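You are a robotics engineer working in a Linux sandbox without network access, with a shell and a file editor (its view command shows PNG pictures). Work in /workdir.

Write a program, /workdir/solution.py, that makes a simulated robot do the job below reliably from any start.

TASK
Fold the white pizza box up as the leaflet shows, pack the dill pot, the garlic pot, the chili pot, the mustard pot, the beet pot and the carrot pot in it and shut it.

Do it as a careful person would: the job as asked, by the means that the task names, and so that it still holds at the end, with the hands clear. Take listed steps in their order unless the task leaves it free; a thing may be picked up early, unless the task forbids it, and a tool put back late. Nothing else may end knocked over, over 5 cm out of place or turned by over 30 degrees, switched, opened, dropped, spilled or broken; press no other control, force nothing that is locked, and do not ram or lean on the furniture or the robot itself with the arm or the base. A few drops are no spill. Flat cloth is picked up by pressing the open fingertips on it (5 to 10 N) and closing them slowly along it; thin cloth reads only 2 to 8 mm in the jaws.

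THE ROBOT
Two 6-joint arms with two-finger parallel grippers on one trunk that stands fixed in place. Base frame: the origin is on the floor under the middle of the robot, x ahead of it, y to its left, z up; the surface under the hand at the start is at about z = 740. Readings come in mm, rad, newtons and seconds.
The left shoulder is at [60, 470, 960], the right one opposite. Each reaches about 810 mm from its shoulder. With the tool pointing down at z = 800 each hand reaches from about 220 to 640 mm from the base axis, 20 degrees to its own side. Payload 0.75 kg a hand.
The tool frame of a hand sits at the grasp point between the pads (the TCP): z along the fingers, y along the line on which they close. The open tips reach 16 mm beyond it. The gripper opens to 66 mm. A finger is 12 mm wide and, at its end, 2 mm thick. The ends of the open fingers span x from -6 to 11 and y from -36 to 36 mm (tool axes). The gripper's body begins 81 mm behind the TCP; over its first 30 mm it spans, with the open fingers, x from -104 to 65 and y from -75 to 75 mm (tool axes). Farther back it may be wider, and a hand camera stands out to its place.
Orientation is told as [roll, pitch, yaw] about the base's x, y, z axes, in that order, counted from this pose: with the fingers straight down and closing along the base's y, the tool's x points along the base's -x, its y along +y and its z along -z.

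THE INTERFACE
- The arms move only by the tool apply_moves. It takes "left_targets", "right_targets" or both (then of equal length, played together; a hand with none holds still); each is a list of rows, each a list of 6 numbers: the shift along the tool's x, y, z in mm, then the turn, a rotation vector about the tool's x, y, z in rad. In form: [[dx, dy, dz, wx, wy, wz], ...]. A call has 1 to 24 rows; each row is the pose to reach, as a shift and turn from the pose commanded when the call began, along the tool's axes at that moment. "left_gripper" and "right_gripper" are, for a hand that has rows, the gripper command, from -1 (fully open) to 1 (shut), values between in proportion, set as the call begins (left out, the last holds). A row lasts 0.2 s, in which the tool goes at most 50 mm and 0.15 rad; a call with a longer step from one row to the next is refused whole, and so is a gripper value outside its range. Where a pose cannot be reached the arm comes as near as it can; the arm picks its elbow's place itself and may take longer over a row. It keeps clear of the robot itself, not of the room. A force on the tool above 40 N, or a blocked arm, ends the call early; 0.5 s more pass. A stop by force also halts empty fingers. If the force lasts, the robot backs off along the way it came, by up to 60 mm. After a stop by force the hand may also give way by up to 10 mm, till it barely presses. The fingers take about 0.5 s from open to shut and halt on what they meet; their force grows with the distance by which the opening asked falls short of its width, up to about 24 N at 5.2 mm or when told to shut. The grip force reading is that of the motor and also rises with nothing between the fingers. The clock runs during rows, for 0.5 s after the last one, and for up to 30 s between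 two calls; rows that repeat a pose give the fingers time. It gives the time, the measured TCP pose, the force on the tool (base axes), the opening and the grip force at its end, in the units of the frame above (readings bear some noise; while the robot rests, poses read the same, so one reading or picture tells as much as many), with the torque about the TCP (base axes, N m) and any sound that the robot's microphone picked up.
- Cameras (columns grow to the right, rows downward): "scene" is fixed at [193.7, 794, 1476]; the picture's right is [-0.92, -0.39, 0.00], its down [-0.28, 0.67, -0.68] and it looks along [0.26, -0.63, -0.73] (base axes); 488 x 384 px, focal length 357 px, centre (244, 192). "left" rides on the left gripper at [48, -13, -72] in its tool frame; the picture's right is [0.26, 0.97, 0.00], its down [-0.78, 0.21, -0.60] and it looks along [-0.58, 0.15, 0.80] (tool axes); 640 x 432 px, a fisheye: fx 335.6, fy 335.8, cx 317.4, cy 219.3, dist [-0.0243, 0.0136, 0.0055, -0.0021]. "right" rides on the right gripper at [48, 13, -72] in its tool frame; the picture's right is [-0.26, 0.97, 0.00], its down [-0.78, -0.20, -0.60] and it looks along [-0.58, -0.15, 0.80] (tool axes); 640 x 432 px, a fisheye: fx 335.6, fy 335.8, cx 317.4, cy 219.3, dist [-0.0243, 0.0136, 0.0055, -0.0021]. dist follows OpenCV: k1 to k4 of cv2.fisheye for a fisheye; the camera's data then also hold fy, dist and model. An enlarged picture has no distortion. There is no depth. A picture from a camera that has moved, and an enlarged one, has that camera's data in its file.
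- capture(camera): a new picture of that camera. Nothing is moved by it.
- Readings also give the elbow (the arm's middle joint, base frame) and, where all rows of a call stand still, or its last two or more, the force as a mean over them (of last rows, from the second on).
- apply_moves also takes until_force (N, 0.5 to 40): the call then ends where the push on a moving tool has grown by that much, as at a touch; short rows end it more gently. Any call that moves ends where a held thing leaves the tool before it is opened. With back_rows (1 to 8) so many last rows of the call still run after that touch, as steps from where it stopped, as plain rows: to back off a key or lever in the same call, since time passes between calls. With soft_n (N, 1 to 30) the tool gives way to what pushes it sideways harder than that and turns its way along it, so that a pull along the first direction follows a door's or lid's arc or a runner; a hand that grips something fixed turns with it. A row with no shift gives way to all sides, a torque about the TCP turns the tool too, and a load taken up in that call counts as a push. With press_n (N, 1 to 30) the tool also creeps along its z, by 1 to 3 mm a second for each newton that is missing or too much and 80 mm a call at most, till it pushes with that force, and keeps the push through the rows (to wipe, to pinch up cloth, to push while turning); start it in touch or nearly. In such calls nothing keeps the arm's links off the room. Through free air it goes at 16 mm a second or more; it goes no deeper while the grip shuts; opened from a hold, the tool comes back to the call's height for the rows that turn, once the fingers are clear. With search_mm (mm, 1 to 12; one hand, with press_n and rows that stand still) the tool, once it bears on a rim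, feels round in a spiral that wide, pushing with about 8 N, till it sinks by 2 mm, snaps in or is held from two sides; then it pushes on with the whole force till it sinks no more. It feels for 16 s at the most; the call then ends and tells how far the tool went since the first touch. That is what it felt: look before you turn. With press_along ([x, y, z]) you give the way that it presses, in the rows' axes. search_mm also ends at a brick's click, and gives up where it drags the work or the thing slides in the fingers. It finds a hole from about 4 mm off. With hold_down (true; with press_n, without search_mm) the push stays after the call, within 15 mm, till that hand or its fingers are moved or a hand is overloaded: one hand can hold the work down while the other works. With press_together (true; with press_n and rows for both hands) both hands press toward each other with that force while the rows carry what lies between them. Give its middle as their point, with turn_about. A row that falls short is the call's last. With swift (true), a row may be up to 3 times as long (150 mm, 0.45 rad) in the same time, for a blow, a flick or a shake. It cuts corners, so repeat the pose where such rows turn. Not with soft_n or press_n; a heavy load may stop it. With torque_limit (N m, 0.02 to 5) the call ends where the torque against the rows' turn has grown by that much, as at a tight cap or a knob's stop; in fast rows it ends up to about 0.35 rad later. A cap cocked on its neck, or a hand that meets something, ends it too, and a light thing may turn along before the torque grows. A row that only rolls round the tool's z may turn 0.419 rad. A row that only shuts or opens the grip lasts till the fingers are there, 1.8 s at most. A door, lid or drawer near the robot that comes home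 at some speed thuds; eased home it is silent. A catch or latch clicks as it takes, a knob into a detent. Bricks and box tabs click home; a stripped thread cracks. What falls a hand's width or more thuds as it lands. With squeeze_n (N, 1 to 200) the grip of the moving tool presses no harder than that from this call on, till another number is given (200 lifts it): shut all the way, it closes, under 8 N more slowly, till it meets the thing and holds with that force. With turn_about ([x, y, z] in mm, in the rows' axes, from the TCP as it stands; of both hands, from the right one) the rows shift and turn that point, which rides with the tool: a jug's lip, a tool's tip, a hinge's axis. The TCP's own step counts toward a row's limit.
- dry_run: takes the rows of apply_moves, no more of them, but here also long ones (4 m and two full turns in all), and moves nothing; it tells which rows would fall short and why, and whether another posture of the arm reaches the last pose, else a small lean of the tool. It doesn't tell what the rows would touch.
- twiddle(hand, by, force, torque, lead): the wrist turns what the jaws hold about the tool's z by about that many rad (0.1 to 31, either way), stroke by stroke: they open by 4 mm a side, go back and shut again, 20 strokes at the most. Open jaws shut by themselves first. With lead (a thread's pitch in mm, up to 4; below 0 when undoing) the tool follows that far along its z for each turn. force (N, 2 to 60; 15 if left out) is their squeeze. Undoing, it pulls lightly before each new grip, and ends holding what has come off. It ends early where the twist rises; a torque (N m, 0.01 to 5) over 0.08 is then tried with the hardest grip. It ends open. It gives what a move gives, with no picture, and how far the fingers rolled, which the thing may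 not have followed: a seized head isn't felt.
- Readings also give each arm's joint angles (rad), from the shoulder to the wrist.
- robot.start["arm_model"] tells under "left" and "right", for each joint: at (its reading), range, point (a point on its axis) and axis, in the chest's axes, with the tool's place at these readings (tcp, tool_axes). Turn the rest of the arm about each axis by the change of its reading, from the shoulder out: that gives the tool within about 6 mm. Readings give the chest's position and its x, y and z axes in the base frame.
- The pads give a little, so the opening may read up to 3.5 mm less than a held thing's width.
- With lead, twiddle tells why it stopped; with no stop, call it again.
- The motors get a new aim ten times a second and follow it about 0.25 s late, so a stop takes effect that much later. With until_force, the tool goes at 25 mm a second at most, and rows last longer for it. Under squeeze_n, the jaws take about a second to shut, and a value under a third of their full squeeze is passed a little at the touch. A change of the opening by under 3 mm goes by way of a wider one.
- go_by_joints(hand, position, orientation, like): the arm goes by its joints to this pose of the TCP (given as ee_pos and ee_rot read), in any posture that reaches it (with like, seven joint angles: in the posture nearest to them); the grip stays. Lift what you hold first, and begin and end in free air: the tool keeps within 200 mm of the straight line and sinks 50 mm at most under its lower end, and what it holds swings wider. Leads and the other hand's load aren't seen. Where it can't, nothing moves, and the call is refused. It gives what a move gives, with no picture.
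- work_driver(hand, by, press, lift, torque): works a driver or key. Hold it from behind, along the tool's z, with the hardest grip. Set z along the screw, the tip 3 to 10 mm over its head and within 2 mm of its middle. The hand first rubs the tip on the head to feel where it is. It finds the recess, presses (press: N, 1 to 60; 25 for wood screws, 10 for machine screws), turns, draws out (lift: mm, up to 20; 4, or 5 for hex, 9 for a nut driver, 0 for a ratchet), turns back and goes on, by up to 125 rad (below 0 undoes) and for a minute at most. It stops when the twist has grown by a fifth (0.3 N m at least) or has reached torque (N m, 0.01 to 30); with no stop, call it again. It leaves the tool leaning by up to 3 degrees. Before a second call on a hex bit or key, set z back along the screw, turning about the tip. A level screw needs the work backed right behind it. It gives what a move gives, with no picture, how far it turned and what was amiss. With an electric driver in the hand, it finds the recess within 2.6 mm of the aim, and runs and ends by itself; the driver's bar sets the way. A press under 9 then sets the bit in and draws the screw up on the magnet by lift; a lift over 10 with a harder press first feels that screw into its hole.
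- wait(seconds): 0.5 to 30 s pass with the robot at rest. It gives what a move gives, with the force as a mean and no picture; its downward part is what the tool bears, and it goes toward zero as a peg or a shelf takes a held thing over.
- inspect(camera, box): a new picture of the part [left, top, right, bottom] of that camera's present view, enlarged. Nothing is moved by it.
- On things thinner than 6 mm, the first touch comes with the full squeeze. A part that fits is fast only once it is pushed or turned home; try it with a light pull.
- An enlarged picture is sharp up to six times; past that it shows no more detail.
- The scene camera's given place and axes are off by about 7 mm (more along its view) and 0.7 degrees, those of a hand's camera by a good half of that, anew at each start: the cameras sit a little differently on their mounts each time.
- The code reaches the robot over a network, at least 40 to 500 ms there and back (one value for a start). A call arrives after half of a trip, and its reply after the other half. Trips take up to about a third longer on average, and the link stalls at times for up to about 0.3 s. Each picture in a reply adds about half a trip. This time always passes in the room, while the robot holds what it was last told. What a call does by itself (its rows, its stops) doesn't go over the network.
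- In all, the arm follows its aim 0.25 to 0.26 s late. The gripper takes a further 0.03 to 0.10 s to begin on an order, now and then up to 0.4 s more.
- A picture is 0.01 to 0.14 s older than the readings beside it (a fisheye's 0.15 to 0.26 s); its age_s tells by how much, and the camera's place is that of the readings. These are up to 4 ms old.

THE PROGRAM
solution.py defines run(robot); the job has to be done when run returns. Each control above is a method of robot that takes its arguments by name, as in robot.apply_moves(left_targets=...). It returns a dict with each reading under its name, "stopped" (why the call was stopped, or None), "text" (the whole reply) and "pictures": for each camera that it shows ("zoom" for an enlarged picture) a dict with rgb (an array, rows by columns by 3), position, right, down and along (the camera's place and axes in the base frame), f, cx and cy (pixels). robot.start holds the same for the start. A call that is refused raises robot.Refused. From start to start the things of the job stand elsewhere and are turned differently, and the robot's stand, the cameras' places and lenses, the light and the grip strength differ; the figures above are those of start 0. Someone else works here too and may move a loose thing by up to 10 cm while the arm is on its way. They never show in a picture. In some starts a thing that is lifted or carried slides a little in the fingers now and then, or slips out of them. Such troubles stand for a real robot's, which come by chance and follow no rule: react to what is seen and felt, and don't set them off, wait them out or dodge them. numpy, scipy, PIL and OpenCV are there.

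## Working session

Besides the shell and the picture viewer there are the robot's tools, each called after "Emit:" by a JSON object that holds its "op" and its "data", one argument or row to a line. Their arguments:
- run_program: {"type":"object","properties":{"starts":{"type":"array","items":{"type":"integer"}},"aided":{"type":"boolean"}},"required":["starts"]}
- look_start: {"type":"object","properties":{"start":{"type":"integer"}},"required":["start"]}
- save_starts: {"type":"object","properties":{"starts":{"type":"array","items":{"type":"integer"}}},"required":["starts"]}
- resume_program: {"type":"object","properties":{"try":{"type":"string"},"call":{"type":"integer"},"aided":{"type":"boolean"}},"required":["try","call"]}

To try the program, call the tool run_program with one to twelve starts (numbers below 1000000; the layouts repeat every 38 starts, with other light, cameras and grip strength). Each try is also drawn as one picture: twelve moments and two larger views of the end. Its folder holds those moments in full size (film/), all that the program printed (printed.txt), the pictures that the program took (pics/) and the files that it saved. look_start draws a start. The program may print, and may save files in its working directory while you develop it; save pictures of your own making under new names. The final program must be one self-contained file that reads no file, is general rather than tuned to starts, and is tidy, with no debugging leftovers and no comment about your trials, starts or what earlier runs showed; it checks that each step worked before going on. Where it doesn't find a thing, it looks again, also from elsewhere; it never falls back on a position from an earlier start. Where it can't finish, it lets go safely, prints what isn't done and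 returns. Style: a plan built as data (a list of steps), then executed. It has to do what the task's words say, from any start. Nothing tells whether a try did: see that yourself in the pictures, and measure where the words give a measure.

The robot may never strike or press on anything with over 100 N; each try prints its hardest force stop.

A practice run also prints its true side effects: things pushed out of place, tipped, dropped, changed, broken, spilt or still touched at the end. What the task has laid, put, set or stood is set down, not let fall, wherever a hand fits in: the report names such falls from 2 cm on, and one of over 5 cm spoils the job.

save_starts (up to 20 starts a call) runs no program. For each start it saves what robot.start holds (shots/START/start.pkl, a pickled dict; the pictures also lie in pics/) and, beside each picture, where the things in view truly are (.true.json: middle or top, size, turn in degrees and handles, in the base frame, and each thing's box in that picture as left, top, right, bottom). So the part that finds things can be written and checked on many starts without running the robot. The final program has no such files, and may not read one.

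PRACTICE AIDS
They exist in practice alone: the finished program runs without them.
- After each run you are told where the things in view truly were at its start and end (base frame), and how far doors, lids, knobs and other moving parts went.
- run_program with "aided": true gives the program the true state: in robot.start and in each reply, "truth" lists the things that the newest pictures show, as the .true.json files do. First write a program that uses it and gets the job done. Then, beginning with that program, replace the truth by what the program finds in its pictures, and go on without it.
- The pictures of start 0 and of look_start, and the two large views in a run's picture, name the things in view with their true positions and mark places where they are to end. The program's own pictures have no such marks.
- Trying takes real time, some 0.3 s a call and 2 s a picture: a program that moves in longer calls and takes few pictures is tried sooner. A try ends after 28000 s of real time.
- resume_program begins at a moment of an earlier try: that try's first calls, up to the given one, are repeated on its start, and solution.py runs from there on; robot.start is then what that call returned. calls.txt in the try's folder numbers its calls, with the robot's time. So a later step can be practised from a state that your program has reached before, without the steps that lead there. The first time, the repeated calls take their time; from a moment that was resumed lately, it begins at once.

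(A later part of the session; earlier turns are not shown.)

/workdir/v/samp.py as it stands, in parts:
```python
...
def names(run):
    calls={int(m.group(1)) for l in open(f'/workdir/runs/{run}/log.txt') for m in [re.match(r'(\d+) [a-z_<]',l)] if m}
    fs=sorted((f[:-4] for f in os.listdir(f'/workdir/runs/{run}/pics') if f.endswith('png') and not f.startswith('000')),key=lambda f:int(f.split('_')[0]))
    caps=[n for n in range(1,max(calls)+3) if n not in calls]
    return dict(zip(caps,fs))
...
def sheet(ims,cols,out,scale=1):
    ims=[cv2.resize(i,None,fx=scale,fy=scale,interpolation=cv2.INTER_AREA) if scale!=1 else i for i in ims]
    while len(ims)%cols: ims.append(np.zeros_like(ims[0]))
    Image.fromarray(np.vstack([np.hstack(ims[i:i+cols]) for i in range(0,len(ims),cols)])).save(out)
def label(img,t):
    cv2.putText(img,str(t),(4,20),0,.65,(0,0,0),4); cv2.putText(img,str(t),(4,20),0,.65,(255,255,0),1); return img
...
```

```bash
cd /workdir; cat src/6_pots.py src/7_plan.py; cat dbg.py
```

```text
# -------------------------------------------------------------------------------------------------------------- pots

PLACES_IN_BOX = [(x, y) for y in (37, -33) for x in (52, 0, -52)]


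def in_box(box, p):
    return box.angle['front wall'] > 80 and abs(box.local(p)[:2]).max() < 75


def see_pots(bot, pic):
    seen = find_pots(pic, bot.box)
    bot.pots.update(seen)
    return seen


def survey_pots(bot):
    """Look over the table in front of the box until all six pots are found."""
    bot.left.park()
    bot.pots = {name: p for name, p in bot.pots.items() if in_box(bot.box, p)}
    views = []
    for k, (x, y, heading) in enumerate(((430, -90, 20), (520, -20, 50), (360, -20, 80), (560, -230, 0),
                                         (330, -230, -30), (600, 100, 50))):
        if k > 1 and len(bot.pots) == len(POTS):
            break
        views.append(bot.view(bot.right, vec(x, y, TABLE), heading, 360))
        see_pots(bot, views[-1])
    if len(bot.pots) < len(POTS):
        bot.right.park()
        for at, heading in product(((0, 0), (150, -100), (0, 250)), (0, -90)):
            if len(bot.pots) < len(POTS):
                bot.left.rise(250)
                see_pots(bot, bot.view(bot.left, bot.box.at(*at), heading, 380))
        bot.left.park()
    if len(bot.pots) < len(POTS):
        raise Trouble('not found: the ' + ', the '.join(name for name in POTS if name not in bot.pots))
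    bot.bare_spots = bare_spots(views, np.r_[list(bot.pots.values()), bot.box.balls()[:, :3]])


def obstacles(bot, name):
    """What the fingers must keep clear of when they hold this pot, as circles (x, y, radius)."""
    box = bot.box
    out = [(*p[:2], POT_RADIUS) for other, p in bot.pots.items() if other != name]
    if box.angle['front wall'] > 80:
        for u, m in product(np.linspace(-88, 88, 17), (1, -1)):
            out += [(*box.at(m * 87, u)[:2], 9), (*box.at(u, m * 88)[:2], 9)]
    return np.array(out)


def best_grasp(side, at, tilt, spin, circles, headings=None):
    """The best heading for holding a pot that stands at `at`: its merit and the tool's pose."""
    if headings is None:
        ahead = bearing(at - SHOULDER[side])
        headings = ahead + (np.arange(-180, 180, 15) if tilt == 0 else np.arange(-60, 61, 15))
    options = [(-1, None)]
    for heading in headings:
        R = tool(heading, tilt, spin)
        p = at + 10 * UP - R @ TIP
        free = min(room(side, p, R), room(side, p + 62 * UP, R) + .3)
        if free > .3:
            fingers = np.array([at - 15 * np.tan(np.radians(tilt)) * level(heading) + s * 30 * R[:, 1] for s in (1, -1)])
            clear = (norm(fingers[:, None, :2] - circles[:, :2]) - circles[:, 2]).min() - 8
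            if clear > 1:
                options.append((min(free, 1) + min(clear, 16) / 8 - abs(inverse(side, p, R)[5]) / 6, (p, R)))
    return max(options, key=lambda option: option[0])


def plan_carry(bot, name, goals, arms, tilts=(0, 10, 20, 28, 36, 44), headings=None):
    """An arm, its tilt and spin, and the first of the goals to which it can take the pot; or None."""
    circles = obstacles(bot, name)
    for tilt, arm in product(tilts, arms):
        for spin in (0, 180)[:1 + (tilt > 0)]:
            if best_grasp(arm.side, bot.pots[name], tilt, spin, circles)[1]:
                for goal in goals:
                    put = best_grasp(arm.side, goal, tilt, spin, circles, headings)[1]
                    if put:
                        return arm, tilt, spin, goal, put
    return None


def carry(bot, name, arm, tilt, spin, goal, put):
    """Pick a pot up and set it down at the goal."""
    (bot.left if arm is bot.right else bot.right).park()
    for _ in range(4):
        expected = bot.pots[name]
        take = best_grasp(arm.side, expected, tilt, spin, obstacles(bot, name))[1]
        if take is None:
            raise Trouble(f'the {name} has moved out of reach')
        p, R = take
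        arm.rise(80)
        arm.swing(p + 80 * UP, R, width=60, squeeze_n=200)
        if name not in see_pots(bot, arm.picture()):
            del bot.pots[name]
            raise Trouble(f'the {name} is no longer there')
        if norm(bot.pots[name] - expected) < 14:
            break
    else:
        raise Trouble(f'the {name} does not stay put')
    p = p + bot.pots[name] - expected
    arm.to((p + 32 * UP, R), step=20, within=1.5, tries=2)
    arm.to((p, R), step=12, within=1.5, tries=2)
    arm.jaws(0, 5)
    if not 35 < arm.opening() < 46:
        raise Trouble(f'the {name} is not in the fingers')
    lift = (64 if in_box(bot.box, goal) or in_box(bot.box, expected) else 36) * UP
    try:
        arm.go((p + lift, R), step=15)
        if arm.opening() > 35:
            arm.swing(put[0] + lift, put[1])
        if arm.opening() < 35:
            raise Trouble(f'the {name} slipped out')
    except Trouble:
        del bot.pots[name]
        if arm.opening() > 35:
            arm.swing(p + lift, R)
            arm.go((p, R), step=8)
        raise
    arm.to((put[0] + 7 * UP, put[1]), step=12, within=1.5, tries=2)
    arm.go(put, step=3)
    arm.jaws(54)
    arm.rise(85)
    bot.pots[name] = goal


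def free_spots(bot, name, distance):
    """Bare spots on the table, at least `distance(points)` clear of the box and away from the other pots."""
    spots = bot.bare_spots + (bot.box.centre[2] - TABLE) * UP
    others = np.array([p for other, p in bot.pots.items() if other != name])
    return spots[(distance(spots) > 0) & (distance_to(others, spots) > 64)]


def outside(points, centre, yaw, front, back, half_width):
    """The distance of points from a rectangle in the frame of a box at this pose."""
    x, y, _ = ((points - centre) @ rot_z(yaw)).T
    return np.hypot(np.maximum(abs(x) - half_width, 0), np.maximum(np.maximum(front - y, y - back), 0))


def clear_way(bot):
    """Move the pots that stand where the blank is going to be folded."""
    box = bot.box
    goal, yaw = work_pose(bot)

    def distance(points):
        return np.min([outside(points, box.centre + u * (goal - box.centre), box.yaw + u * (yaw - box.yaw),
                               -195, 353, 134) for u in np.linspace(0, 1, 6)], 0) - POT_RADIUS

    survey_pots(bot)
    for _ in range(2 * len(POTS)):
        todo = sorted((name for name, p in bot.pots.items() if distance(p[None])[0] < 24), key=lambda n: bot.pots[n][1])
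        if not todo:
            break
        for name in todo:
            spots = free_spots(bot, name, lambda points: distance(points) - 32)
            plan = plan_carry(bot, name, sorted(spots, key=lambda p: norm(p - SHOULDER['left'])), (bot.right, bot.left))
            if plan:
                carry(bot, name, *plan)
                break
        else:
            break
    bot.right.park()
    return all(distance(p[None])[0] > 0 for p in bot.pots.values())


def pack_one(bot):
    """Put one more pot into the box, or else bring one to where the left hand reaches it."""
    box = bot.box
    todo = sorted((n for n, p in bot.pots.items() if not in_box(box, p)), key=lambda n: norm(bot.pots[n] - SHOULDER['left']))
    packed = [p for p in bot.pots.values() if in_box(box, p)]
    places = [box.at(x, y, 3) for x, y in PLACES_IN_BOX + list(product(range(-58, 59, 6), range(-36, 41, 6)))]
    places = [p for p in places if all(norm(p - other) > 2 * POT_RADIUS + 4 for other in packed)]
    for name in todo:
        plan = plan_carry(bot, name, places[:12], (bot.left,), (0, 10), box.yaw + vec(0, 180))
        if plan:
            carry(bot, name, *plan)
            see_pots(bot, bot.look(height=260))
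            return
    for name in todo:
        spots = free_spots(bot, name, lambda points: outside(points, box.centre, box.yaw, -94, 330, 90) - 62)
        spots = [p for p in sorted(spots, key=lambda p: norm(p - SHOULDER['right'])) if norm((p - SHOULDER['left'])[:2]) < 578]
        plan = plan_carry(bot, name, spots, (bot.right, bot.left))
        if plan:
            carry(bot, name, *plan)
            return
    raise Trouble('no pot can be brought to the box')


def pack_pots(bot):
    settle_box(bot, 300, 165)
    survey_pots(bot)
    for _ in range(3 * len(POTS)):
        if all(in_box(bot.box, p) for p in bot.pots.values()):
            break
        pack_one(bot)
    bot.right.park()
    seen = {}
    for heading in (0, 90, -90):
        if len(seen) < len(POTS):
            seen.update({n: p for n, p in see_pots(bot, bot.look(heading=heading, height=260)).items() if in_box(bot.box, p)})
    return len(seen) == len(POTS)


# ---------------------------------------------------------------------------------------------------------- the plan

def locate_blank(bot):
    """Find the blank, and calibrate the left hand on it."""
    bot.box = None
    found = find_blank(Picture(bot.robot.capture(camera='scene')['pictures']['scene']))
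    for y, heading in ((220, 0), (120, -60), (350, 40)):
        found = found or find_blank(bot.view(bot.left, vec(430, y, TABLE), heading, 400))
    if not found:
        return False
    bot.box = found
    box, arm, views = bot.box, bot.left, []
    for y, turn, tilt, height in ((40, 0, 15, 230), (150, 80, 20, 170), (-30, 150, 10, 150), (60, -70, 25, 150),
                                  (-20, -140, 5, 190)):
        target = box.at(0, y)
        ahead = bearing(target - SHOULDER['left'])
        R = tool(ahead + turn, -tilt)
        sight = R @ CAMERA_AXES[:, 2]
        for back in range(0, 260, 20):
            p = target + sight * height / sight[2] - R @ CAMERA_AT - back * level(ahead)
            p[0] = np.clip(p[0], 260, box.centre[0] + 40)
            if room('left', p, R) > .6:
                arm.swing(p, R, width=66)
                views.append(arm.picture())
                break
    arm.calibrate(views, box, True)
    return True


def measure_room(bot):
    """See how far the table is bare beyond the lid."""
    end = max(bot.box.at(0, 353)[1], 480)
    bot.free_to = free_run(bot.view(bot.left, vec(430, end + 30, TABLE), 90, 330), bot.box)
    return bot.free_to > 440


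def calibrate_right(bot):
    """Calibrate the right hand on the same blank, so that both hands agree."""
    box, arm, views = bot.box, bot.right, []
    bot.left.park()
    at, axes = MOUNT['right']
    for y, turn, elevation, roll, distance in ((-60, 0, 45, 0, 280), (-90, 35, 40, -30, 260), (-40, -25, 55, 40, 260),
                                               (-100, 10, 35, -60, 250), (-80, -10, 40, 60, 240)):
        target = box.at(0, y)
        for k in range(12):
            side, rise = bearing(SHOULDER['right'] - target) + turn * (1 - k / 14), max(25, elevation - 2.5 * k)
            sight, across = -cos(rise) * level(side) - sin(rise) * UP, level(side - 90)
            R = np.c_[across, np.cross(sight, across), sight] @ rot_z(roll) @ rot_x(-10) @ axes.T
            p = target - sight * (distance + 15 * k) - R @ at
            if room('right', p, R) > .7 and p[2] > TABLE + 90:
                arm.swing(p, R, width=66)
                views.append(arm.picture())
                break
    arm.calibrate(views, box, False)
    return True


# A step's action returns whether it worked. `moves` names the hinges that a failed try may have left anywhere.
Step = namedtuple('Step', 'text action moves arguments tries', defaults=((), (), 3))
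PLAN = [
    Step('find the blank', locate_blank),
    Step('measure the room on the table', measure_room),
    Step('calibrate the right hand', calibrate_right),
    Step('move pots out of the way', clear_way, tries=5),
    Step('fold up one side wall', raise_side, tuple(SIDES), tries=4),
    Step('fold up the other side wall', raise_side, tuple(SIDES), tries=4),
    Step('fold in the right front ear', fold_ear, ('right front ear',), ('right', 'front')),
    Step('fold in the left front ear', fold_ear, ('left front ear',), ('left', 'front')),
    Step('fold in the right back ear', fold_ear, ('right back ear',), ('right', 'back')),
    Step('fold in the left back ear', fold_ear, ('left back ear',), ('left', 'back')),
    Step('crease the inner wall', raise_flap, FRONT[1:], ('inner wall',)),
    Step('fold up the front wall', raise_front, FRONT),
    Step('roll the inner wall over until its tabs click', roll_front, FRONT, tries=4),
    Step('fold up the right lid wing', raise_flap, ('right lid wing',), ('right lid wing',)),
    Step('fold up the left lid wing', raise_flap, ('left lid wing',), ('left lid wing',)),
    Step('fold up the lid flap', raise_flap, ('lid flap',), ('lid flap',)),
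    Step('fold up the back wall and the lid', raise_lid, COVER),
    Step('pack the six pots', pack_pots, tries=8),
    Step('shut the lid', shut_lid, COVER, tries=4),
]


def let_go(bot):
    """Open the hands and draw them clear of the work."""
    for arm in (bot.right, bot.left):
        try:
            p, R = arm.pose()
            if p[2] < TABLE + 240:
                arm.go(*[(p + 3 * UP, R)] * 3, width=min(66, arm.opening() + 20), squeeze_n=200)
                away = [p + 3 * UP - 50 * R[:, 2], p + 40 * UP - 25 * R[:, 2], p + 60 * UP]
                arm.go((max(away, key=lambda at: min(room(arm.side, at, R), .3)), R), step=12)
                arm.rise(110)
            arm.park()
        except (Trouble, bot.robot.Refused) as trouble:
            print(f'The {arm.side} hand is not clear: {trouble}')


def attempt(bot, step):
    """Do a step; after a failure let go, look at the box afresh and try again."""
    for bot.retries in range(step.tries):
        try:
            if bot.retries and bot.free_to:
                bot.look((0, 40), step.moves, 0, 370)
            if step.action(bot, *step.arguments):
                return True
            print(f'Not yet done: {step.text}')
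        except (Trouble, bot.robot.Refused) as trouble:
            print(f'Trouble ({step.text}): {trouble}')
        let_go(bot)
    return False


def run(robot):
    bot = Bot(robot)
    for k, step in enumerate(PLAN):
        if not attempt(bot, step):
            print('Not done: ' + '; '.join(rest.text for rest in PLAN[k:]))
            return
    let_go(bot)
    print('The box is folded, packed and shut.')

# ===== dev hooks =====
import sys,os,pickle,traceback,time
np.set_printoptions(precision=1,suppress=True,linewidth=200)
class D: T={}; n=0; off=None; site=None; bot=None; S=0; fresh=set(); t0=0
def LOG(*a): print(*a,file=D.log); D.log.flush()
class Proxy:
    def __init__(s,r): s.r=r; s.start=r.start; s.Refused=r.Refused; s.upd(r.start)
    def upd(s,r):
        for t in r.get('truth') or []: D.T[t['name'].replace('white pizza box','').strip() or 'box']=t
        D.clock=r.get('clock',getattr(D,'clock',0))
    def __getattr__(s,k):
        def f(**kw):
            r=getattr(s.r,k)(**kw); D.n+=1; s.upd(r)
            if k=='capture': D.fresh={t['name'] for t in r.get('truth') or []}
            elif D.bot: D.bot.last=r; line(k,kw,r)
            return r
        return f
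def tpose():
    b=D.T['box']; c=vec(*b['centre']); P=[(vec(0,0,0),c)]
    for n,q in (('left side',(-86.5,0)),('right side',(86.5,0)),('front wall',(0,-91.7)),('back wall',(0,91.6))):
        if n in D.T:
            w=vec(*D.T[n]['pivot'])
            if norm((c+rot_z(b['yaw'])@vec(*q,0)-w)[:2])<2.2: P.append((vec(*q,0),w))
    m=np.array([p[0] for p in P]); w=np.array([p[1] for p in P]); mm=m-m.mean(0); ww=w-w.mean(0); y0=np.radians(b['yaw']); k=4000
    yaw=np.degrees(np.arctan2((mm[:,0]*ww[:,1]-mm[:,1]*ww[:,0]).sum()+k*np.sin(y0),(mm[:,:2]*ww[:,:2]).sum()+k*np.cos(y0)))
    c=w.mean(0)-rot_z(yaw)@m.mean(0); c[2]=TABLE; return c,yaw
def cal(p):
    t,d=D.off or (vec(0,0,0),0); return rot_z(d)@vec(p[0],p[1],TABLE)+t
def truebox():
    c,y=tpose(); b=Box(cal(c),y+(D.off[1] if D.off else 0))
    for n in HINGES:
        if n in D.T: b.angle[n]=D.T[n]['now']
    return b
AB=lambda n:''.join(w[0] for w in n.split())
def angs(b): return ' '.join(f'{AB(n)}={a:.0f}' for n,a in b.angle.items() if abs(a)>.9)
def line(k,kw,r):
    f=sys._getframe(2); st=[]
    while f and f.f_code.co_name!='attempt':
        if f.f_code.co_name not in('send','go','<genexpr>','move'): st.append(f.f_code.co_name)
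        f=f.f_back
    a=D.bot.right if 'right_targets' in kw or kw.get('hand')=='right' else D.bot.left; rr=lambda v:' '.join('%.0f'%x for x in v)
    txt=' | '.join(l for l in r['text'].split('\n') if l and not l.startswith(('left_','right_','chest','clock','left joints','right joints','stops so'))).replace('the commanded pose is now the measured one','').replace('(the readings are from after the stop)','').replace('approached as far as the arm can','')[:130]
    s=D.site; tb=truebox() if 'box' in D.T else None; F=a.value('contact_force'); out=f"{D.n} {'<'.join(st[:3])}: "
    if s is not None and 'carry' not in st and 'view' not in st and 'move_box' not in st:
        out+=(f"A {rr(s.tip())} B {rr((a.tip(s.flip)-s.origin)@s.axes)} ph {s.lean():.0f}" if a.side=='left' else f"R {rr((a.tip()-s.origin)@s.axes)}")+f" w {a.opening():.0f}/{a.grip_force():.0f} F {rr(F@s.axes)}"
        if tb:
            names=list(s.moved)[:3]+(['left front ear','right front ear','left side','right side'] if 'roll_front' in st else ['lid flap','left lid wing','right lid wing','left side','right side','left back ear','right back ear','front wall'] if isinstance(s,Lid) else [])
            out+=f" | {rr([tb.angle[n] for n in names])} | {rr(((tb.at(*s.hinge)-s.origin)@s.axes)[:2])} {(tb.yaw+s.facing-bearing(s.axes[:,0])+180)%360-180:.0f} {D.T['box']['tilt'] or ''}"
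    else: out+=f"{a.side[0]} {rr(a.tip()-TABLE*UP)} w {a.opening():.0f}/{a.grip_force():.0f} F {rr(F)}"
    LOG(out,('!! '+txt) if txt else '')
_si=Site.look
def _sl(s,*a): D.site=s; return _si(s,*a)
Site.look=_sl
_hv=Site.hover
def _h(s,*a):
    if D.site is not s or getattr(D,'post',0)!=(s.flip,s.tilt): D.post=(s.flip,s.tilt); LOG('site',s.moved[:1],s.flip,s.tilt,'%.2f'%s.free)
    D.site=s; return _hv(s,*a)
Site.hover=_h
_ll=Lid.look
def _l2(s,*a): D.site=s; return _ll(s,*a)
Lid.look=_l2
_ap=Arm.picture
def _p(s):
    pic=_ap(s); pic.n=D.n; pic.side=s.side; return pic
Arm.picture=_p
def dump(kind,pics,**k):
    with open('samples.pkl','ab') as f: pickle.dump(dict(kind=kind,pics=[(getattr(p,'n',0),getattr(p,'side',''),p.p,p.R) for p in pics],**k),f)
st_=lambda b:(b.centre.copy(),b.yaw,dict(b.angle))
_cal=Arm.calibrate
def _c(s,views,box,mv):
    _cal(s,views,box,mv); LOG('cal',s.side,len(views),np.degrees(s.offsets),box.centre,'%.1f'%box.yaw,s.info*10)
    if mv and 'box' in D.T: c,y=tpose(); D.off=(box.centre-rot_z(box.yaw-y)@c,box.yaw-y); LOG('truth',c,y)
Arm.calibrate=_c
_fb,_tr,_fp,_fr=find_blank,track,find_pots,free_run
def find_blank(pic):
    b=_fb(pic); t=truebox() if 'box' in D.T else None; LOG('blank',b and (b.centre,b.yaw),t and (t.centre,t.yaw)); return b
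def track(box,pics,moved,pivot):
    t=truebox() if 'box' in D.T else None; prior=st_(box); t0=time.process_time(); g,sure=_tr(box,pics,moved,pivot); at=box.local(pivot)
    dump('track',pics,prior=prior,moved=tuple(moved),pivot=pivot,truth=t and st_(t),got=st_(g),ok=sure,step=D.step)
    ok=sure>=1-.12*(len(pics)-1)
    LOG(f'{D.n} TRACK',len(pics),'%.2f'%sure,'ok' if ok else 'no',','.join(map(AB,moved)),g.centre[:2],'%.1f'%g.yaw,angs(g),'' if not t else f"ERR {(t.local(g.at(*at))-at)[:2]} {g.yaw-t.yaw:.1f} "+' '.join(f'{AB(n)}{g.angle[n]-t.angle[n]:+.0f}' for n in HINGES if abs(g.angle[n]-t.angle[n])>3.5),'%.1fs'%(time.process_time()-t0))
    return g,sure
def find_pots(pic,box):
    got=_fp(pic,box); t={n:cal(D.T[n]['centre'])+UP*(3 if D.T[n]['foot_top_z'][0]>741.5 else 0) for n in POTS if n in D.fresh}
    dump('pots',[pic],truth=t,box=st_(box),got=got)
    LOG(f'{D.n} POTS',' '.join(f'{n[:4]}{p[:2].round()}'+(f'e{norm((p-t[n])[:2]):.0f}' if n in t else '') for n,p in got.items()))
    return got
def free_run(pic,box):
    got=_fr(pic,box); dump('free',[pic],box=st_(box),got=got); LOG('free',got); return got
_at=attempt
def attempt(bot,step):
    D.bot=bot; D.step=step.text; D.site=None; LOG('==',step.text,D.n,'t=%.0f'%D.clock,'real %.0f'%(time.time()-D.t0)); return _at(bot,step)
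_run=run
def run(robot):
    D.S=int(os.getcwd().split('start')[-1]); D.log=open('log.txt','w'); D.t0=time.time(); vary(D.S); so=sys.stdout
    class Tee:
        def write(s,t): so.write(t); D.log.write('>> '+t if t.strip() else t)
        def flush(s): pass
    sys.stdout=Tee()
    try: _run(Proxy(robot))
    except Exception: traceback.print_exc(file=D.log); so.write('EXC '+traceback.format_exc()[-300:])
    if 'box' in D.T: LOG('END',D.n,'t=%.0f'%D.clock,'real %.0f'%(time.time()-D.t0),angs(truebox()))
    sys.stdout=so; D.log.flush()
```

```bash
cd /workdir; cat v/sum.sh v/seg.sh v/samp.py v/ev.py v/rep.py v/evp.py /tmp/sub.py; ls runs | tail -40 | tr '\n' ' '; df -h . | tail -1
```

```text
#!/bin/bash
# usage: sum.sh 058
for d in /workdir/runs/$1_*; do echo "$(basename $d) looks $(grep -c 'TRACK.* ok' $d/log.txt)+$(grep -c 'TRACK.* no' $d/log.txt) $(grep '^END' $d/log.txt)"; grep -E '^>> (Tr|Not|The (left|right))|Error' $d/log.txt | cut -c1-130 | uniq -c; done
#!/bin/bash
# seg.sh run pattern nlines
awk -v pat="$2" -v n="$3" '$0~"^== "pat{on=1} on{print; if(++c>=n) exit}' runs/$1/log.txt | sed -e 's/<[a-z_<]*:/:/' -e 's/ *$//' | cut -c1-170
import sys,pickle,json,os,re,functools,numpy as np,cv2
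sys.path.insert(0,'/workdir')
from PIL import Image
import lib
def load(run):
    out=[]
    with open(f'/workdir/runs/{run}/samples.pkl','rb') as f:
        while True:
            try: out.append(pickle.load(f))
            except EOFError: break
    return out
@functools.cache
def names(run):
    calls={int(m.group(1)) for l in open(f'/workdir/runs/{run}/log.txt') for m in [re.match(r'(\d+) [a-z_<]',l)] if m}
    fs=sorted((f[:-4] for f in os.listdir(f'/workdir/runs/{run}/pics') if f.endswith('png') and not f.startswith('000')),key=lambda f:int(f.split('_')[0]))
    caps=[n for n in range(1,max(calls)+3) if n not in calls]
    return dict(zip(caps,fs))
def pic(run,rec,k=0):
    n,side,p,R=rec
    f=f'/workdir/runs/{run}/pics/'+(names(run)[n] if n else '000_'+('scene','left','right')[k])
    d=json.load(open(f+'.json')); d['rgb']=np.array(Image.open(f+'.png').convert('RGB'))
    P=lib.Picture(d)
    if n: assert np.linalg.norm(P.p-p)<60,(f,P.p,p); P.p,P.R=p,R
    P.file=f; return P
def mk(t): return lib.Box(t[0].copy(),t[1],t[2])
def draw(P,box,img=None,col=(0,255,0),k=1):
    img=cv2.resize(P.rgb,None,fx=k,fy=k,interpolation=cv2.INTER_CUBIC) if img is None else img
    for n,(R,p) in box.frames().items():
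        c=np.array(lib.PANELS[n].corners); c=np.c_[c,np.full(len(c),1.5)]@R.T+p
        pts=np.concatenate([np.linspace(a,b,8) for a,b in zip(c,np.roll(c,-1,0))])
        cv2.polylines(img,[((P.project(pts)+.5)*k*8-4).astype('i4')],True,col,1,cv2.LINE_AA,3)
    return img
def sheet(ims,cols,out,scale=1):
    ims=[cv2.resize(i,None,fx=scale,fy=scale,interpolation=cv2.INTER_AREA) if scale!=1 else i for i in ims]
    while len(ims)%cols: ims.append(np.zeros_like(ims[0]))
    Image.fromarray(np.vstack([np.hstack(ims[i:i+cols]) for i in range(0,len(ims),cols)])).save(out)
def label(img,t):
    cv2.putText(img,str(t),(4,20),0,.65,(0,0,0),4); cv2.putText(img,str(t),(4,20),0,.65,(255,255,0),1); return img
def show(r,k=0,truth=False):
    s=load(r['run'])[r['i']]; P=pic(r['run'],s['pics'][k]); b=mk(r['truth'] if truth else r['got']); e=lib.outline(b,P); off,st=lib.measure(P,e,5); st=st/(1+(off/1.5)**4)
    img=P.rgb.copy()
    for uv,q in zip(e.uv,st): cv2.circle(img,(uv*8).astype(int),11,(int(255*(1-q)),int(255*q),0),-1,cv2.LINE_AA,3)
    return label(img,f"{r['run']}:{r['i']}")
import os; os.environ['OMP_NUM_THREADS']='1'; os.environ['OPENBLAS_NUM_THREADS']='1'
import sys,time,glob; sys.path.insert(0,'/workdir/v')
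from samp import *
from multiprocessing import Pool
cv2.setNumThreads(1)
pat=sys.argv[1]; filt=sys.argv[2] if len(sys.argv)>2 else ''; every=int(sys.argv[3]) if len(sys.argv)>3 else 1
def one(run):
    out=[]; last=None; lastmv=()
    for i,s in enumerate(load(run)):
        if s['kind']!='track' or not re.search(filt,s['step']) or i%every: continue
        try: P=[pic(run,r) for r in s['pics']]
        except AssertionError: continue
        mv=s['moved']
        if len(mv)>8: mv=lastmv
        elif len(mv)>1: mv=tuple(n for n in mv if n not in lib.SIDES)
        if s['step'].startswith('roll') and s['prior'][2]['inner wall']>84 and s['truth'][2]['wall top']>60: mv=()
        lastmv=s['moved']=mv; b=mk(s['prior'])
        if last and every==1:
            g,t=last
            if np.allclose(t[0],b.centre): b.centre,b.yaw=g.centre.copy(),g.yaw
            b.angle={n:g.angle[n] if b.angle[n]==t[2][n] else b.angle[n] for n in b.angle}
        if s['step'].startswith('shut') and s['truth'][2]['lid']>40 and b.angle['lid']<30: b.angle.update({'back wall':88,'lid':93,'lid flap':88})
        t0=time.process_time(); b,sure=lib.track(b,P,s['moved'],s.get('pivot',np.r_[P[0].p[:2],740])); ok=sure>=1
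        out.append(dict(run=run,i=i,step=s['step'],moved=s['moved'],ok=ok,got=(b.centre,b.yaw,b.angle),truth=s['truth'],prior=s['prior'],info=lib.track.info,time=time.process_time()-t0,n=len(P),eye=P[0].p))
        g=mk((b.centre,b.yaw,dict(b.angle)))
        if not ok: g=mk(s['truth']); g.angle=b.angle|{n:g.angle[n] for n in mv}
        if not ok and np.linalg.norm(b.centre-g.centre)>4: g=mk(s['truth'])
        last=g,s['truth']
    return out
if __name__=='__main__':
    runs=sorted(os.path.basename(r) for r in glob.glob(f'/workdir/runs/{pat}'))
    with Pool(2) as p: R=sum(p.map(one,runs,1),[])
    pickle.dump(R,open('/tmp/ev.pkl','wb'))
import sys; sys.path.insert(0,'/workdir/v')
from samp import *
import collections
np.set_printoptions(precision=1,suppress=True,linewidth=220)
R=pickle.load(open('/tmp/ev.pkl','rb')); AB=lambda n:''.join(w[0] for w in n.split())
lim=float(sys.argv[1]) if len(sys.argv)>1 else 7
st=collections.defaultdict(list); bad=[]
for r in R:
    g,t=mk(r['got']),mk(r['truth']); h=lib.PANELS[r['moved'][0]].hinge if r['moved'] and set(r['moved'])!=set(lib.SIDES) else (0,0)
    d=t.local(g.at(*h))[:2]-h; e={n:g.angle[n]-t.angle[n] for n in r['moved']}
    if 'wall top' in e: e['inner wall']+=e.pop('wall top')
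    if 'back wall' in e: e['lid']+=e['back wall']
    if r['step'].startswith('fold up the back') and t.angle['back wall']<3 and g.angle['back wall']>10: e={}
    e.update({n:g.angle[n]-t.angle[n] for n in lib.HINGES if n not in r['moved'] and abs(g.angle[n]-t.angle[n])>9 and n.endswith(('side','wing','back ear'))})
    r['d'],r['e']=d,e; m=max([abs(v) for v in e.values()]+[0]); f,x,doubt,mar=r['info'][:4]
    st[r['step'][:24]].append((np.linalg.norm(d)*r['ok'],m*r['ok'],f/max(x,1)+.35,r['time'],r['ok'],*d))
    if (np.linalg.norm(d)>3.8 or m>lim) and (r['ok'] or len(sys.argv)>3): bad.append(f"{r['run'][1:3]}/{r['run'].split('start')[1]}:{r['i']} {'ok' if r['ok'] else 'NO'} {d} "+' '.join(f'{AB(n)}{t.angle[n]:.0f}{v:+.0f}' for n,v in e.items() if abs(v)>lim/2)+f' fit {f/max(x,1)+.35:.2f} n{x:.0f} sp{doubt:.1f} m{np.array(mar)}')
for k,v in st.items():
    v=np.array(v); print(f'{k:25}',len(v),'pos',np.percentile(v[:,0],[50,90,100]),'ang',np.percentile(v[:,1],[50,90,100]),'fit %.2f %.2f'%(v[:,2].min(),np.median(v[:,2])),'t %.2f'%v[:,3].mean(),'ok %.2f'%v[:,4].mean(),'why fit/sp/m',[sum(f(r['info']) for r in R if r['step'][:24]==k) for f in (lambda i:int(i[0]<.27*i[1]),lambda i:int(i[2]>1),lambda i:int(min(i[3],default=9)<4))])
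print(len(bad)); print('\n'.join(bad[:int(sys.argv[2]) if len(sys.argv)>2 else 45]))
import sys,time,glob,collections; sys.path.insert(0,'/workdir/v')
from samp import *
from lib import *
np.set_printoptions(precision=2,suppress=True,linewidth=200)
F=collections.defaultdict(list); junk=[]; miss=[]; wrong=[]; n=0; t0=time.time()
for run in sorted(os.path.basename(r) for p in sys.argv[1:] for r in glob.glob('/workdir/runs/'+p)):
    for i,s in enumerate(load(run)):
        if s['kind']!='pots': continue
        try: P=pic(run,s['pics'][0])
        except AssertionError: continue
        got=find_pots(P,mk(s['box'])); T=s['truth']; n+=1
        for top,c,ms,r in find_pots.info:
            m=[k for k,p in T.items() if norm((p-top)[:2])<14]
            if m: F[m[0]].append((*c,norm(c-POTS[m[0]]),min(norm(c-v) for k,v in POTS.items() if k!=m[0])-norm(c-POTS[m[0]]),norm((T[m[0]]-top)[:2])))
            else: junk.append((run[1:3]+run[9:],i,top[:2].round(),c,round(ms,2),int(r)))
        wrong+=[(run,i,k) for k,p in got.items() if k not in T or norm((p-T[k])[:2])>14]
        for k,p in T.items():
            c=P.project(np.array([p+25*UP+22*level(a) for a in range(0,360,30)]))
            if k not in got and sample(P.dark,c,1).max()<.1 and norm((p-P.p)[:2])<1.25*(P.p[2]-765): miss.append((run[1:3]+run[9:],i,k[:4],round(norm((p-P.p)[:2]))))
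print(n,(time.time()-t0)/n,'c miss margin err')
for k,v in F.items(): v=np.array(v); print(k,len(v),v.min(0),v.max(0),np.median(v,0))
print(len(junk),'junk',*junk[:14],sep='\n'); print(len(wrong),'wrong',wrong[:10]); print(len(miss),'miss',miss[:25])
def sub(p,*pairs):
    p='/workdir/'+p; s=open(p).read()
    for a,b in pairs:
        assert s.count(a)==1,(p,a,s.count(a))
        s=s.replace(a,b)
    open(p,'w').write(s)
053_start12 053_start13 053_start17 053_start2 053_start22 053_start27 053_start30 053_start31 053_start36 053_start5 053_start7 053_start8 054_start13 054_start2 054_start30 055_start13 055_start17 055_start2 055_start20 055_start22 055_start28 055_start3 055_start30 055_start31 055_start36 055_start5 055_start8 057_start19 058_start0 058_start1 058_start10 058_start11 058_start14 058_start16 058_start18 058_start19 058_start23 058_start26 058_start6 058_start9 /dev/vda        252G  4.1G   78G   6% /
```

```bash
cd /workdir; grep -n "^==\|^>>" runs/058_start10/log.txt | tail -22; grep -n "TRACK\|POTS" runs/058_start10/log.txt | sed -n '/ 1[0-9][0-9][0-9] /p' | head -0; awk '/== pack the six/{f=1} f' runs/058_start10/log.txt | cut -c1-200 | grep -n "!!\|TRACK\|POTS\|>>" | head -50
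```

```text
250:== fold up the other side wall 248 t=467 real 308
354:== fold in the right front ear 350 t=641 real 430
457:== fold in the left front ear 449 t=816 real 542
544:== fold in the right back ear 532 t=958 real 635
644:== fold in the left back ear 628 t=1124 real 733
736:== crease the inner wall 716 t=1267 real 821
867:== fold up the front wall 843 t=1494 real 967
920:== roll the inner wall over until its tabs click 894 t=1589 real 1026
1012:== fold up the right lid wing 983 t=1751 real 1129
1144:== fold up the left lid wing 1113 t=1977 real 1268
1258:== fold up the lid flap 1225 t=2165 real 1386
1345:== fold up the back wall and the lid 1310 t=2302 real 1466
1401:== pack the six pots 1364 t=2442 real 1553
1693:>> Trouble (pack the six pots): the box cannot be made out
1712:>> Trouble (pack the six pots): the box cannot be made out
1731:>> Trouble (pack the six pots): the box cannot be made out
1750:>> Trouble (pack the six pots): the box cannot be made out
1769:>> Trouble (pack the six pots): the box cannot be made out
1788:>> Trouble (pack the six pots): the box cannot be made out
1807:>> Trouble (pack the six pots): the box cannot be made out
1826:>> Trouble (pack the six pots): the box cannot be made out
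1828:>> Not done: pack the six pots; shut the lid
15:1378 TRACK 1 1.35 ok  [403.2 163.9] -5.4 fw=89 wt=82 iw=98 bw=45 l=11 lf=73 ls=89 lfe=90 lbe=90 llw=92 rs=88 rfe=90 rbe=90 rlw=87 ERR [0.  1.8] -0.2 wt+4 l-4 0.1s
20:1383 POTS carr[ 384. -210.]e2 must[ 388. -112.]e3 dill[ 456. -267.]e3 garl[ 483. -191.]e3
23:1386 POTS must[ 388. -112.]e3 garl[ 483. -191.]e3 chil[ 594. -271.]e3
26:1389 POTS must[ 388. -112.]e3 garl[ 484. -190.]e3 chil[ 595. -270.]e4
29:1392 POTS chil[ 594. -271.]e4
33:1396 POTS must[ 382. -210.]e96 dill[ 453. -267.]e5 chil[ 591. -271.]e6
36:1399 POTS must[ 388. -112.]e3 dill[ 456. -266.]e4 garl[ 483. -191.]e3 chil[ 594. -271.]e4
41:1404 POTS carr[ 386. -209.]e3 must[ 390. -112.]e3 dill[ 458. -262.]e8 garl[ 485. -191.]e3
44:1407 POTS beet[ 319. -120.]e3 carr[ 385. -208.]e4 must[ 389. -111.]e4 garl[ 484. -189.]e4
48:1411 POTS beet[ 317. -122.]e2 carr[ 384. -210.]e2 must[ 387. -113.]e3
65:1428 POTS beet[345. -23.]e1 must[ 388. -113.]e2
80:1443 TRACK 1 1.52 ok  [403.5 163.5] -5.4 fw=89 wt=82 iw=98 bw=44 l=13 lf=73 ls=89 lfe=90 lbe=90 llw=91 rs=88 rfe=90 rbe=91 rlw=88 ERR [0.4 1.4] -0.2 wt+4 0.1s
81:1443 POTS beet[456. 195.]e1
86:1448 POTS must[ 388. -113.]e2 dill[ 456. -266.]e3 garl[ 483. -192.]e2
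104:1466 POTS must[345. -27.]e1
121:1483 TRACK 1 1.52 ok  [403.3 163.5] -5.5 fw=89 wt=82 iw=98 bw=44 l=13 lf=73 ls=89 lfe=90 lbe=90 llw=91 rs=88 rfe=90 rbe=91 rlw=88 ERR [0.3 1.4] -0.2 wt+4 0.1s
122:1483 POTS must[406. 199.]e1 beet[456. 195.]e1
126:1487 POTS carr[ 383. -210.]e3 dill[ 454. -267.]e4 garl[ 482. -192.]e3
142:1503 POTS carr[346. -23.]e1
156:1517 TRACK 1 1.50 ok  [403.5 163.5] -5.4 fw=89 wt=82 iw=98 bw=44 l=13 lf=72 ls=89 lfe=90 lbe=90 llw=91 rs=88 rfe=90 rbe=90 rlw=88 ERR [0.4 1.5] -0.2 wt+4 0.1s
157:1517 POTS carr[353. 204.]e2 must[406. 199.]e1 beet[456. 195.]e1
162:1522 POTS dill[ 456. -267.]e3 garl[ 483. -191.]e3
181:1541 POTS garl[345. -25.]e1
197:1557 TRACK 1 1.50 ok  [403.5 163.6] -5.5 fw=89 wt=82 iw=98 bw=44 l=13 lf=73 ls=89 lfe=90 lbe=90 llw=91 rs=88 rfe=90 rbe=90 rlw=88 ERR [0.4 1.5] -0.2 wt+4 0.1s
198:1557 POTS carr[353. 204.]e2 must[406. 199.]e1 garl[449. 126.]e3 beet[456. 195.]e1
202:1561 POTS dill[ 455. -267.]e4 chil[ 593. -272.]e4
219:1578 POTS dill[344. -25.]e1 garl[449. 123.]e1
234:1593 TRACK 1 1.51 ok  [403.3 163.4] -5.4 fw=90 wt=82 iw=98 bw=44 l=13 lf=73 ls=88 lfe=90 lbe=90 llw=91 rs=88 rfe=90 rbe=90 rlw=89 ERR [0.2 1.4] -0.2 wt+4 0.1s
235:1593 POTS carr[353. 204.]e2 dill[401. 130.]e2 must[406. 199.]e1 garl[449. 126.]e2 beet[456. 195.]e1
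240:1598 POTS chil[ 595. -271.]e3
261:1619 POTS chil[346. -24.]e1
278:1636 TRACK 1 -0.49 no  [398.6 195.6] 2.3 fw=90 wt=83 iw=99 bw=48 l=14 lf=73 ls=88 lfe=90 lbe=87 llw=89 rs=87 rfe=90 rbe=88 rlw=88 ERR [117.8  -8.3] 50.4 wt+5 bw+9 0.1s
281:1639 TRACK 2 -0.85 no  [362.9 169. ] -2.0 fw=90 wt=82 iw=98 bw=41 l=11 lf=73 ls=91 lfe=90 lbe=90 llw=91 rs=91 rfe=90 rbe=90 rlw=90 ERR [113.7 -52.7] 46.1 wt+4 iw-4 0.2s
284:1642 TRACK 3 -0.79 no  [285.9  65.3] 7.4 fw=90 wt=82 iw=98 bw=44 l=13 lf=73 ls=88 lfe=90 lbe=90 llw=91 rs=85 rfe=90 rbe=89 rlw=90 ERR [ 139.4 -179.3] 55.5 wt+4 bw+6 rs-5 1.0s
288:1646 TRACK 4 -0.57 no  [337.8 248. ] -31.6 fw=93 wt=82 iw=98 bw=40 l=8 lf=65 ls=87 lfe=90 lbe=103 llw=94 rs=91 rfe=90 rbe=74 rlw=83 ERR [ 38.1 -18.6] 16.5 wt+4 iw-4 l-5 lf-9 lbe+13 rbe-16 rlw-5 0.8s
292:1650 TRACK 5 -0.53 no  [337.5 247.9] -30.7 fw=91 wt=82 iw=98 bw=42 l=11 lf=64 ls=99 lfe=90 lbe=98 llw=85 rs=91 rfe=90 rbe=74 rlw=81 ERR [ 38.1 -18.9] 17.4 wt+4 bw+4 lf-9 ls+10 lbe+9 llw-6 rbe-16 rlw-7
293:>> Trouble (pack the six pots): the box cannot be made out
297:1654 TRACK 1 -1.00 no  [361.6 135.4] 4.1 fw=90 wt=82 iw=98 bw=46 l=15 lf=73 ls=88 lfe=90 lbe=90 llw=91 rs=88 rfe=90 rbe=91 rlw=89 ERR [106.3 -91.6] 52.2 wt+4 bw+7 0.1s
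300:1657 TRACK 2 -1.02 no  [359.4 165.4] -0.1 fw=90 wt=82 iw=98 bw=45 l=14 lf=73 ls=88 lfe=90 lbe=90 llw=91 rs=87 rfe=90 rbe=89 rlw=89 ERR [ 84.3 -70.9] 48.0 wt+5 bw+7 0.1s
303:1660 TRACK 3 0.47 no  [331.9 291.1] -48.0 fw=85 wt=82 iw=98 bw=43 l=6 lf=80 ls=116 lfe=89 lbe=90 llw=87 rs=85 rfe=91 rbe=96 rlw=89 ERR [2.1 5.8] 0.1 fw-4 wt+5 bw+5 l-7 lf+7 ls+26 llw-4 rs-5 rbe+6 1.0s
307:1664 TRACK 4 -0.07 no  [336.2 289.2] -45.6 fw=81 wt=82 iw=98 bw=40 l=7 lf=82 ls=111 lfe=89 lbe=90 llw=87 rs=93 rfe=93 rbe=90 rlw=82 ERR [4.7 7.7] 2.5 fw-8 wt+5 l-6 lf+9 ls+21 llw-4 rs+4 rfe+4 rlw-6 1.
311:1668 TRACK 5 0.04 no  [332.5 290. ] -47.0 fw=85 wt=82 iw=98 bw=39 l=6 lf=85 ls=116 lfe=89 lbe=88 llw=84 rs=81 rfe=92 rbe=96 rlw=82 ERR [2.5 5.5] 1.1 fw-5 wt+4 l-7 lf+11 ls+27 llw-7 rs-8 rbe+6 rlw-7 1.
312:>> Trouble (pack the six pots): the box cannot be made out
316:1672 TRACK 1 -0.99 no  [360.7 129.7] 5.1 fw=90 wt=82 iw=98 bw=46 l=15 lf=72 ls=88 lfe=90 lbe=90 llw=91 rs=89 rfe=90 rbe=89 rlw=89 ERR [109.4 -96.6] 53.2 wt+4 bw+8 0.1s
319:1675 TRACK 2 -0.95 no  [365.5 172.4] -1.4 fw=90 wt=83 iw=99 bw=43 l=13 lf=74 ls=88 lfe=90 lbe=90 llw=91 rs=89 rfe=90 rbe=92 rlw=88 ERR [ 83.8 -61.1] 46.7 wt+5 bw+5 0.1s
322:1678 TRACK 3 0.61 no  [329.7 289.9] -47.9 fw=88 wt=83 iw=99 bw=42 l=9 lf=72 ls=111 lfe=90 lbe=86 llw=90 rs=84 rfe=93 rbe=93 rlw=89 ERR [1.5 3.4] 0.2 wt+5 l-4 ls+22 lbe-4 rs-5 0.9s
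326:1682 TRACK 4 0.22 no  [333.1 289.3] -47.2 fw=85 wt=84 iw=100 bw=39 l=8 lf=82 ls=115 lfe=90 lbe=90 llw=84 rs=93 rfe=90 rbe=96 rlw=87 ERR [3.6 5.5] 0.9 fw-5 wt+6 l-5 lf+9 ls+25 llw-6 rbe+6 1.0s
330:1686 TRACK 5 0.12 no  [331.1 291.4] -48.0 fw=86 wt=84 iw=98 bw=38 l=5 lf=85 ls=118 lfe=89 lbe=89 llw=80 rs=78 rfe=93 rbe=97 rlw=84 ERR [1.3 5.4] 0.1 fw-4 wt+6 l-9 lf+12 ls+29 llw-11 rs-12 rbe+7 rlw-5 
331:>> Trouble (pack the six pots): the box cannot be made out
335:1690 TRACK 1 -1.04 no  [359.6 136.6] 3.8 fw=90 wt=82 iw=98 bw=46 l=15 lf=73 ls=88 lfe=90 lbe=90 llw=91 rs=89 rfe=90 rbe=91 rlw=88 ERR [104.2 -92. ] 51.8 wt+5 bw+8 0.1s
```

```bash
cd /workdir; awk '/== pack the six/{f=1} f' runs/058_start10/log.txt | cut -c1-170 | sed -n '232,279p'; ls runs/058_start10/pics | tail -150 | grep png$ | head -20 | tr '\n' ' '; cat runs/058_start10/printed.txt | tail -20
```

```text
1591 swing<picture_from<look: l 389 235 169 w 66/0 F 2 -3 -1 
1592 jaws<picture<_p: l 388 236 170 w 66/0 F 3 -3 -1 
1593 TRACK 1 1.51 ok  [403.3 163.4] -5.4 fw=90 wt=82 iw=98 bw=44 l=13 lf=73 ls=88 lfe=90 lbe=90 llw=91 rs=88 rfe=90 rbe=90 rlw=89 ERR [0.2 1.4] -0.2 wt+4 0.1s
1593 POTS carr[353. 204.]e2 dill[401. 130.]e2 must[406. 199.]e1 garl[449. 126.]e2 beet[456. 195.]e1
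1594 swing<park<carry: l 325 321 266 w 66/0 F 3 -2 1 
1595 swing<carry<pack_one: r 521 -270 178 w 60/0 F -3 -2 -1 
1596 swing<carry<pack_one: r 592 -272 86 w 60/0 F -5 -2 1 
1597 jaws<picture<_p: r 592 -272 87 w 60/0 F -6 -2 0 
1598 POTS chil[ 595. -271.]e3
1599 to<carry<pack_one: r 593 -271 39 w 60/0 F 0 -0 1 
1600 to<carry<pack_one: r 593 -272 35 w 60/0 F 3 2 0 
1601 to<carry<pack_one: r 593 -272 37 w 60/0 F 2 1 -0 
1602 to<carry<pack_one: r 590 -272 4 w 60/0 F -5 -1 1 
1603 to<carry<pack_one: r 596 -269 6 w 60/0 F 0 -1 0 
1604 to<carry<pack_one: r 593 -271 4 w 60/0 F 4 2 -0 
1605 jaws<carry<pack_one: r 592 -272 6 w 37/31 F -4 -1 0 
1606 carry<pack_one<pack_pots: r 591 -271 31 w 37/31 F 1 0 -3 
1607 swing<carry<pack_one: r 346 -30 32 w 37/31 F 2 3 -4 
1608 to<carry<pack_one: r 344 -24 17 w 37/31 F -0 1 1 
1609 to<carry<pack_one: r 344 -24 15 w 37/32 F 0 1 1 
1610 to<carry<pack_one: r 344 -26 13 w 37/31 F -3 -3 1 
1611 carry<pack_one<pack_pots: r 346 -24 9 w 37/31 F -0 0 0 
1612 jaws<carry<pack_one: r 346 -25 8 w 54/0 F -0 -0 1 
1613 rise<carry<pack_one: r 347 -27 77 w 54/0 F 2 -0 -2 
1614 swing<park<carry: r 365 -232 229 w 66/0 F 3 1 -1 
1615 swing<park<carry: r 325 -321 265 w 66/0 F 3 2 0 
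1616 swing<carry<pack_one: l 390 128 209 w 60/0 F -3 2 -1 
1617 swing<carry<pack_one: l 346 -24 88 w 60/0 F -2 5 1 
1618 jaws<picture<_p: l 346 -24 87 w 60/0 F -3 4 -0 
1619 POTS chil[346. -24.]e1
1620 to<carry<pack_one: l 345 -26 43 w 60/0 F -2 1 4 
1621 to<carry<pack_one: l 344 -24 38 w 60/0 F 1 -0 3 
1622 to<carry<pack_one: l 346 -23 37 w 60/0 F -3 3 2 
1623 to<carry<pack_one: l 344 -24 9 w 60/0 F -3 1 7 
1624 to<carry<pack_one: l 345 -24 6 w 60/0 F -4 5 4 
1625 to<carry<pack_one: l 345 -21 3 w 60/0 F 2 -6 1 
1626 jaws<carry<pack_one: l 346 -21 3 w 38/31 F 1 -2 1 
1627 carry<pack_one<pack_pots: l 345 -23 64 w 38/31 F 0 -2 -2 
1628 swing<carry<pack_one: l 351 122 71 w 38/31 F 2 -3 -2 
1629 swing<carry<pack_one: l 347 135 72 w 38/31 F 3 -3 -2 
1630 to<carry<pack_one: l 348 135 17 w 38/31 F 0 -1 1 
1631 carry<pack_one<pack_pots: l 348 137 10 w 38/31 F 0 0 1 
1632 jaws<carry<pack_one: l 349 136 9 w 54/0 F 1 -2 2 
1633 rise<carry<pack_one: l 350 135 85 w 54/0 F 0 -0 -3 
1634 swing<picture_from<look: l 389 236 168 w 66/0 F 2 -2 -1 
1635 jaws<picture<_p: l 389 236 169 w 66/0 F 2 -2 -1 
1636 TRACK 1 -0.49 no  [398.6 195.6] 2.3 fw=90 wt=83 iw=99 bw=48 l=14 lf=73 ls=88 lfe=90 lbe=87 llw=89 rs=87 rfe=90 rbe=88 rlw=88 ERR [117.8  -8.3] 50.4 wt+5 bw+9 0.1s
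1637 swing<picture_from<look: l 416 242 194 w 66/0 F -3 2 -1 
1743_left.png 1747_left.png 1750_left.png 1753_left.png 1757_left.png 1762_left.png 1766_left.png 1769_left.png 1772_left.png 1776_left.png 1780_left.png 1784_left.png 1787_left.png 1790_left.png 1794_left.png 1798_left.png 1802_left.png 1805_left.png 1808_left.png 1812_left.png Trouble (move pots out of the way): the mustard pot is not in the fingers
Trouble (pack the six pots): the box cannot be made out
Trouble (pack the six pots): the box cannot be made out
Trouble (pack the six pots): the box cannot be made out
Trouble (pack the six pots): the box cannot be made out
Trouble (pack the six pots): the box cannot be made out
Trouble (pack the six pots): the box cannot be made out
Trouble (pack the six pots): the box cannot be made out
Trouble (pack the six pots): the box cannot be made out
Not done: pack the six pots; shut the lid
```

```bash
cd /workdir; cat > /tmp/a.py <<'E'
import sys; sys.path.insert(0,'/workdir/v')
from samp import *
run='058_start10'; N=names(run)
ims=[label(np.array(Image.open(f'runs/{run}/pics/{N[n]}.png').convert('RGB')),n) for n in (1593,1619,1636,1642)]
sheet(ims,2,'/tmp/a.png',.8)
E
python /tmp/a.py; grep -n "^16[23][0-9]\|^ *16[23][0-9]" runs/058_start10/calls.txt | cut -c1-260 | sed -n 5,16p
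```

```text
1624:1624 2969.6 s apply_moves
1625:1625 2970.6 s apply_moves
1626:1626 2972.6 s apply_moves
1627:1627 2974.3 s apply_moves
1628:1628 2979.9 s apply_moves
1629:1629 2981.1 s apply_moves
1630:1630 2982.9 s apply_moves
1631:1631 2984.2 s apply_moves
1632:1632 2985.8 s apply_moves
1633:1633 2987.2 s apply_moves
1634:1634 2990.1 s apply_moves
1635:1635 2991.0 s apply_moves
```

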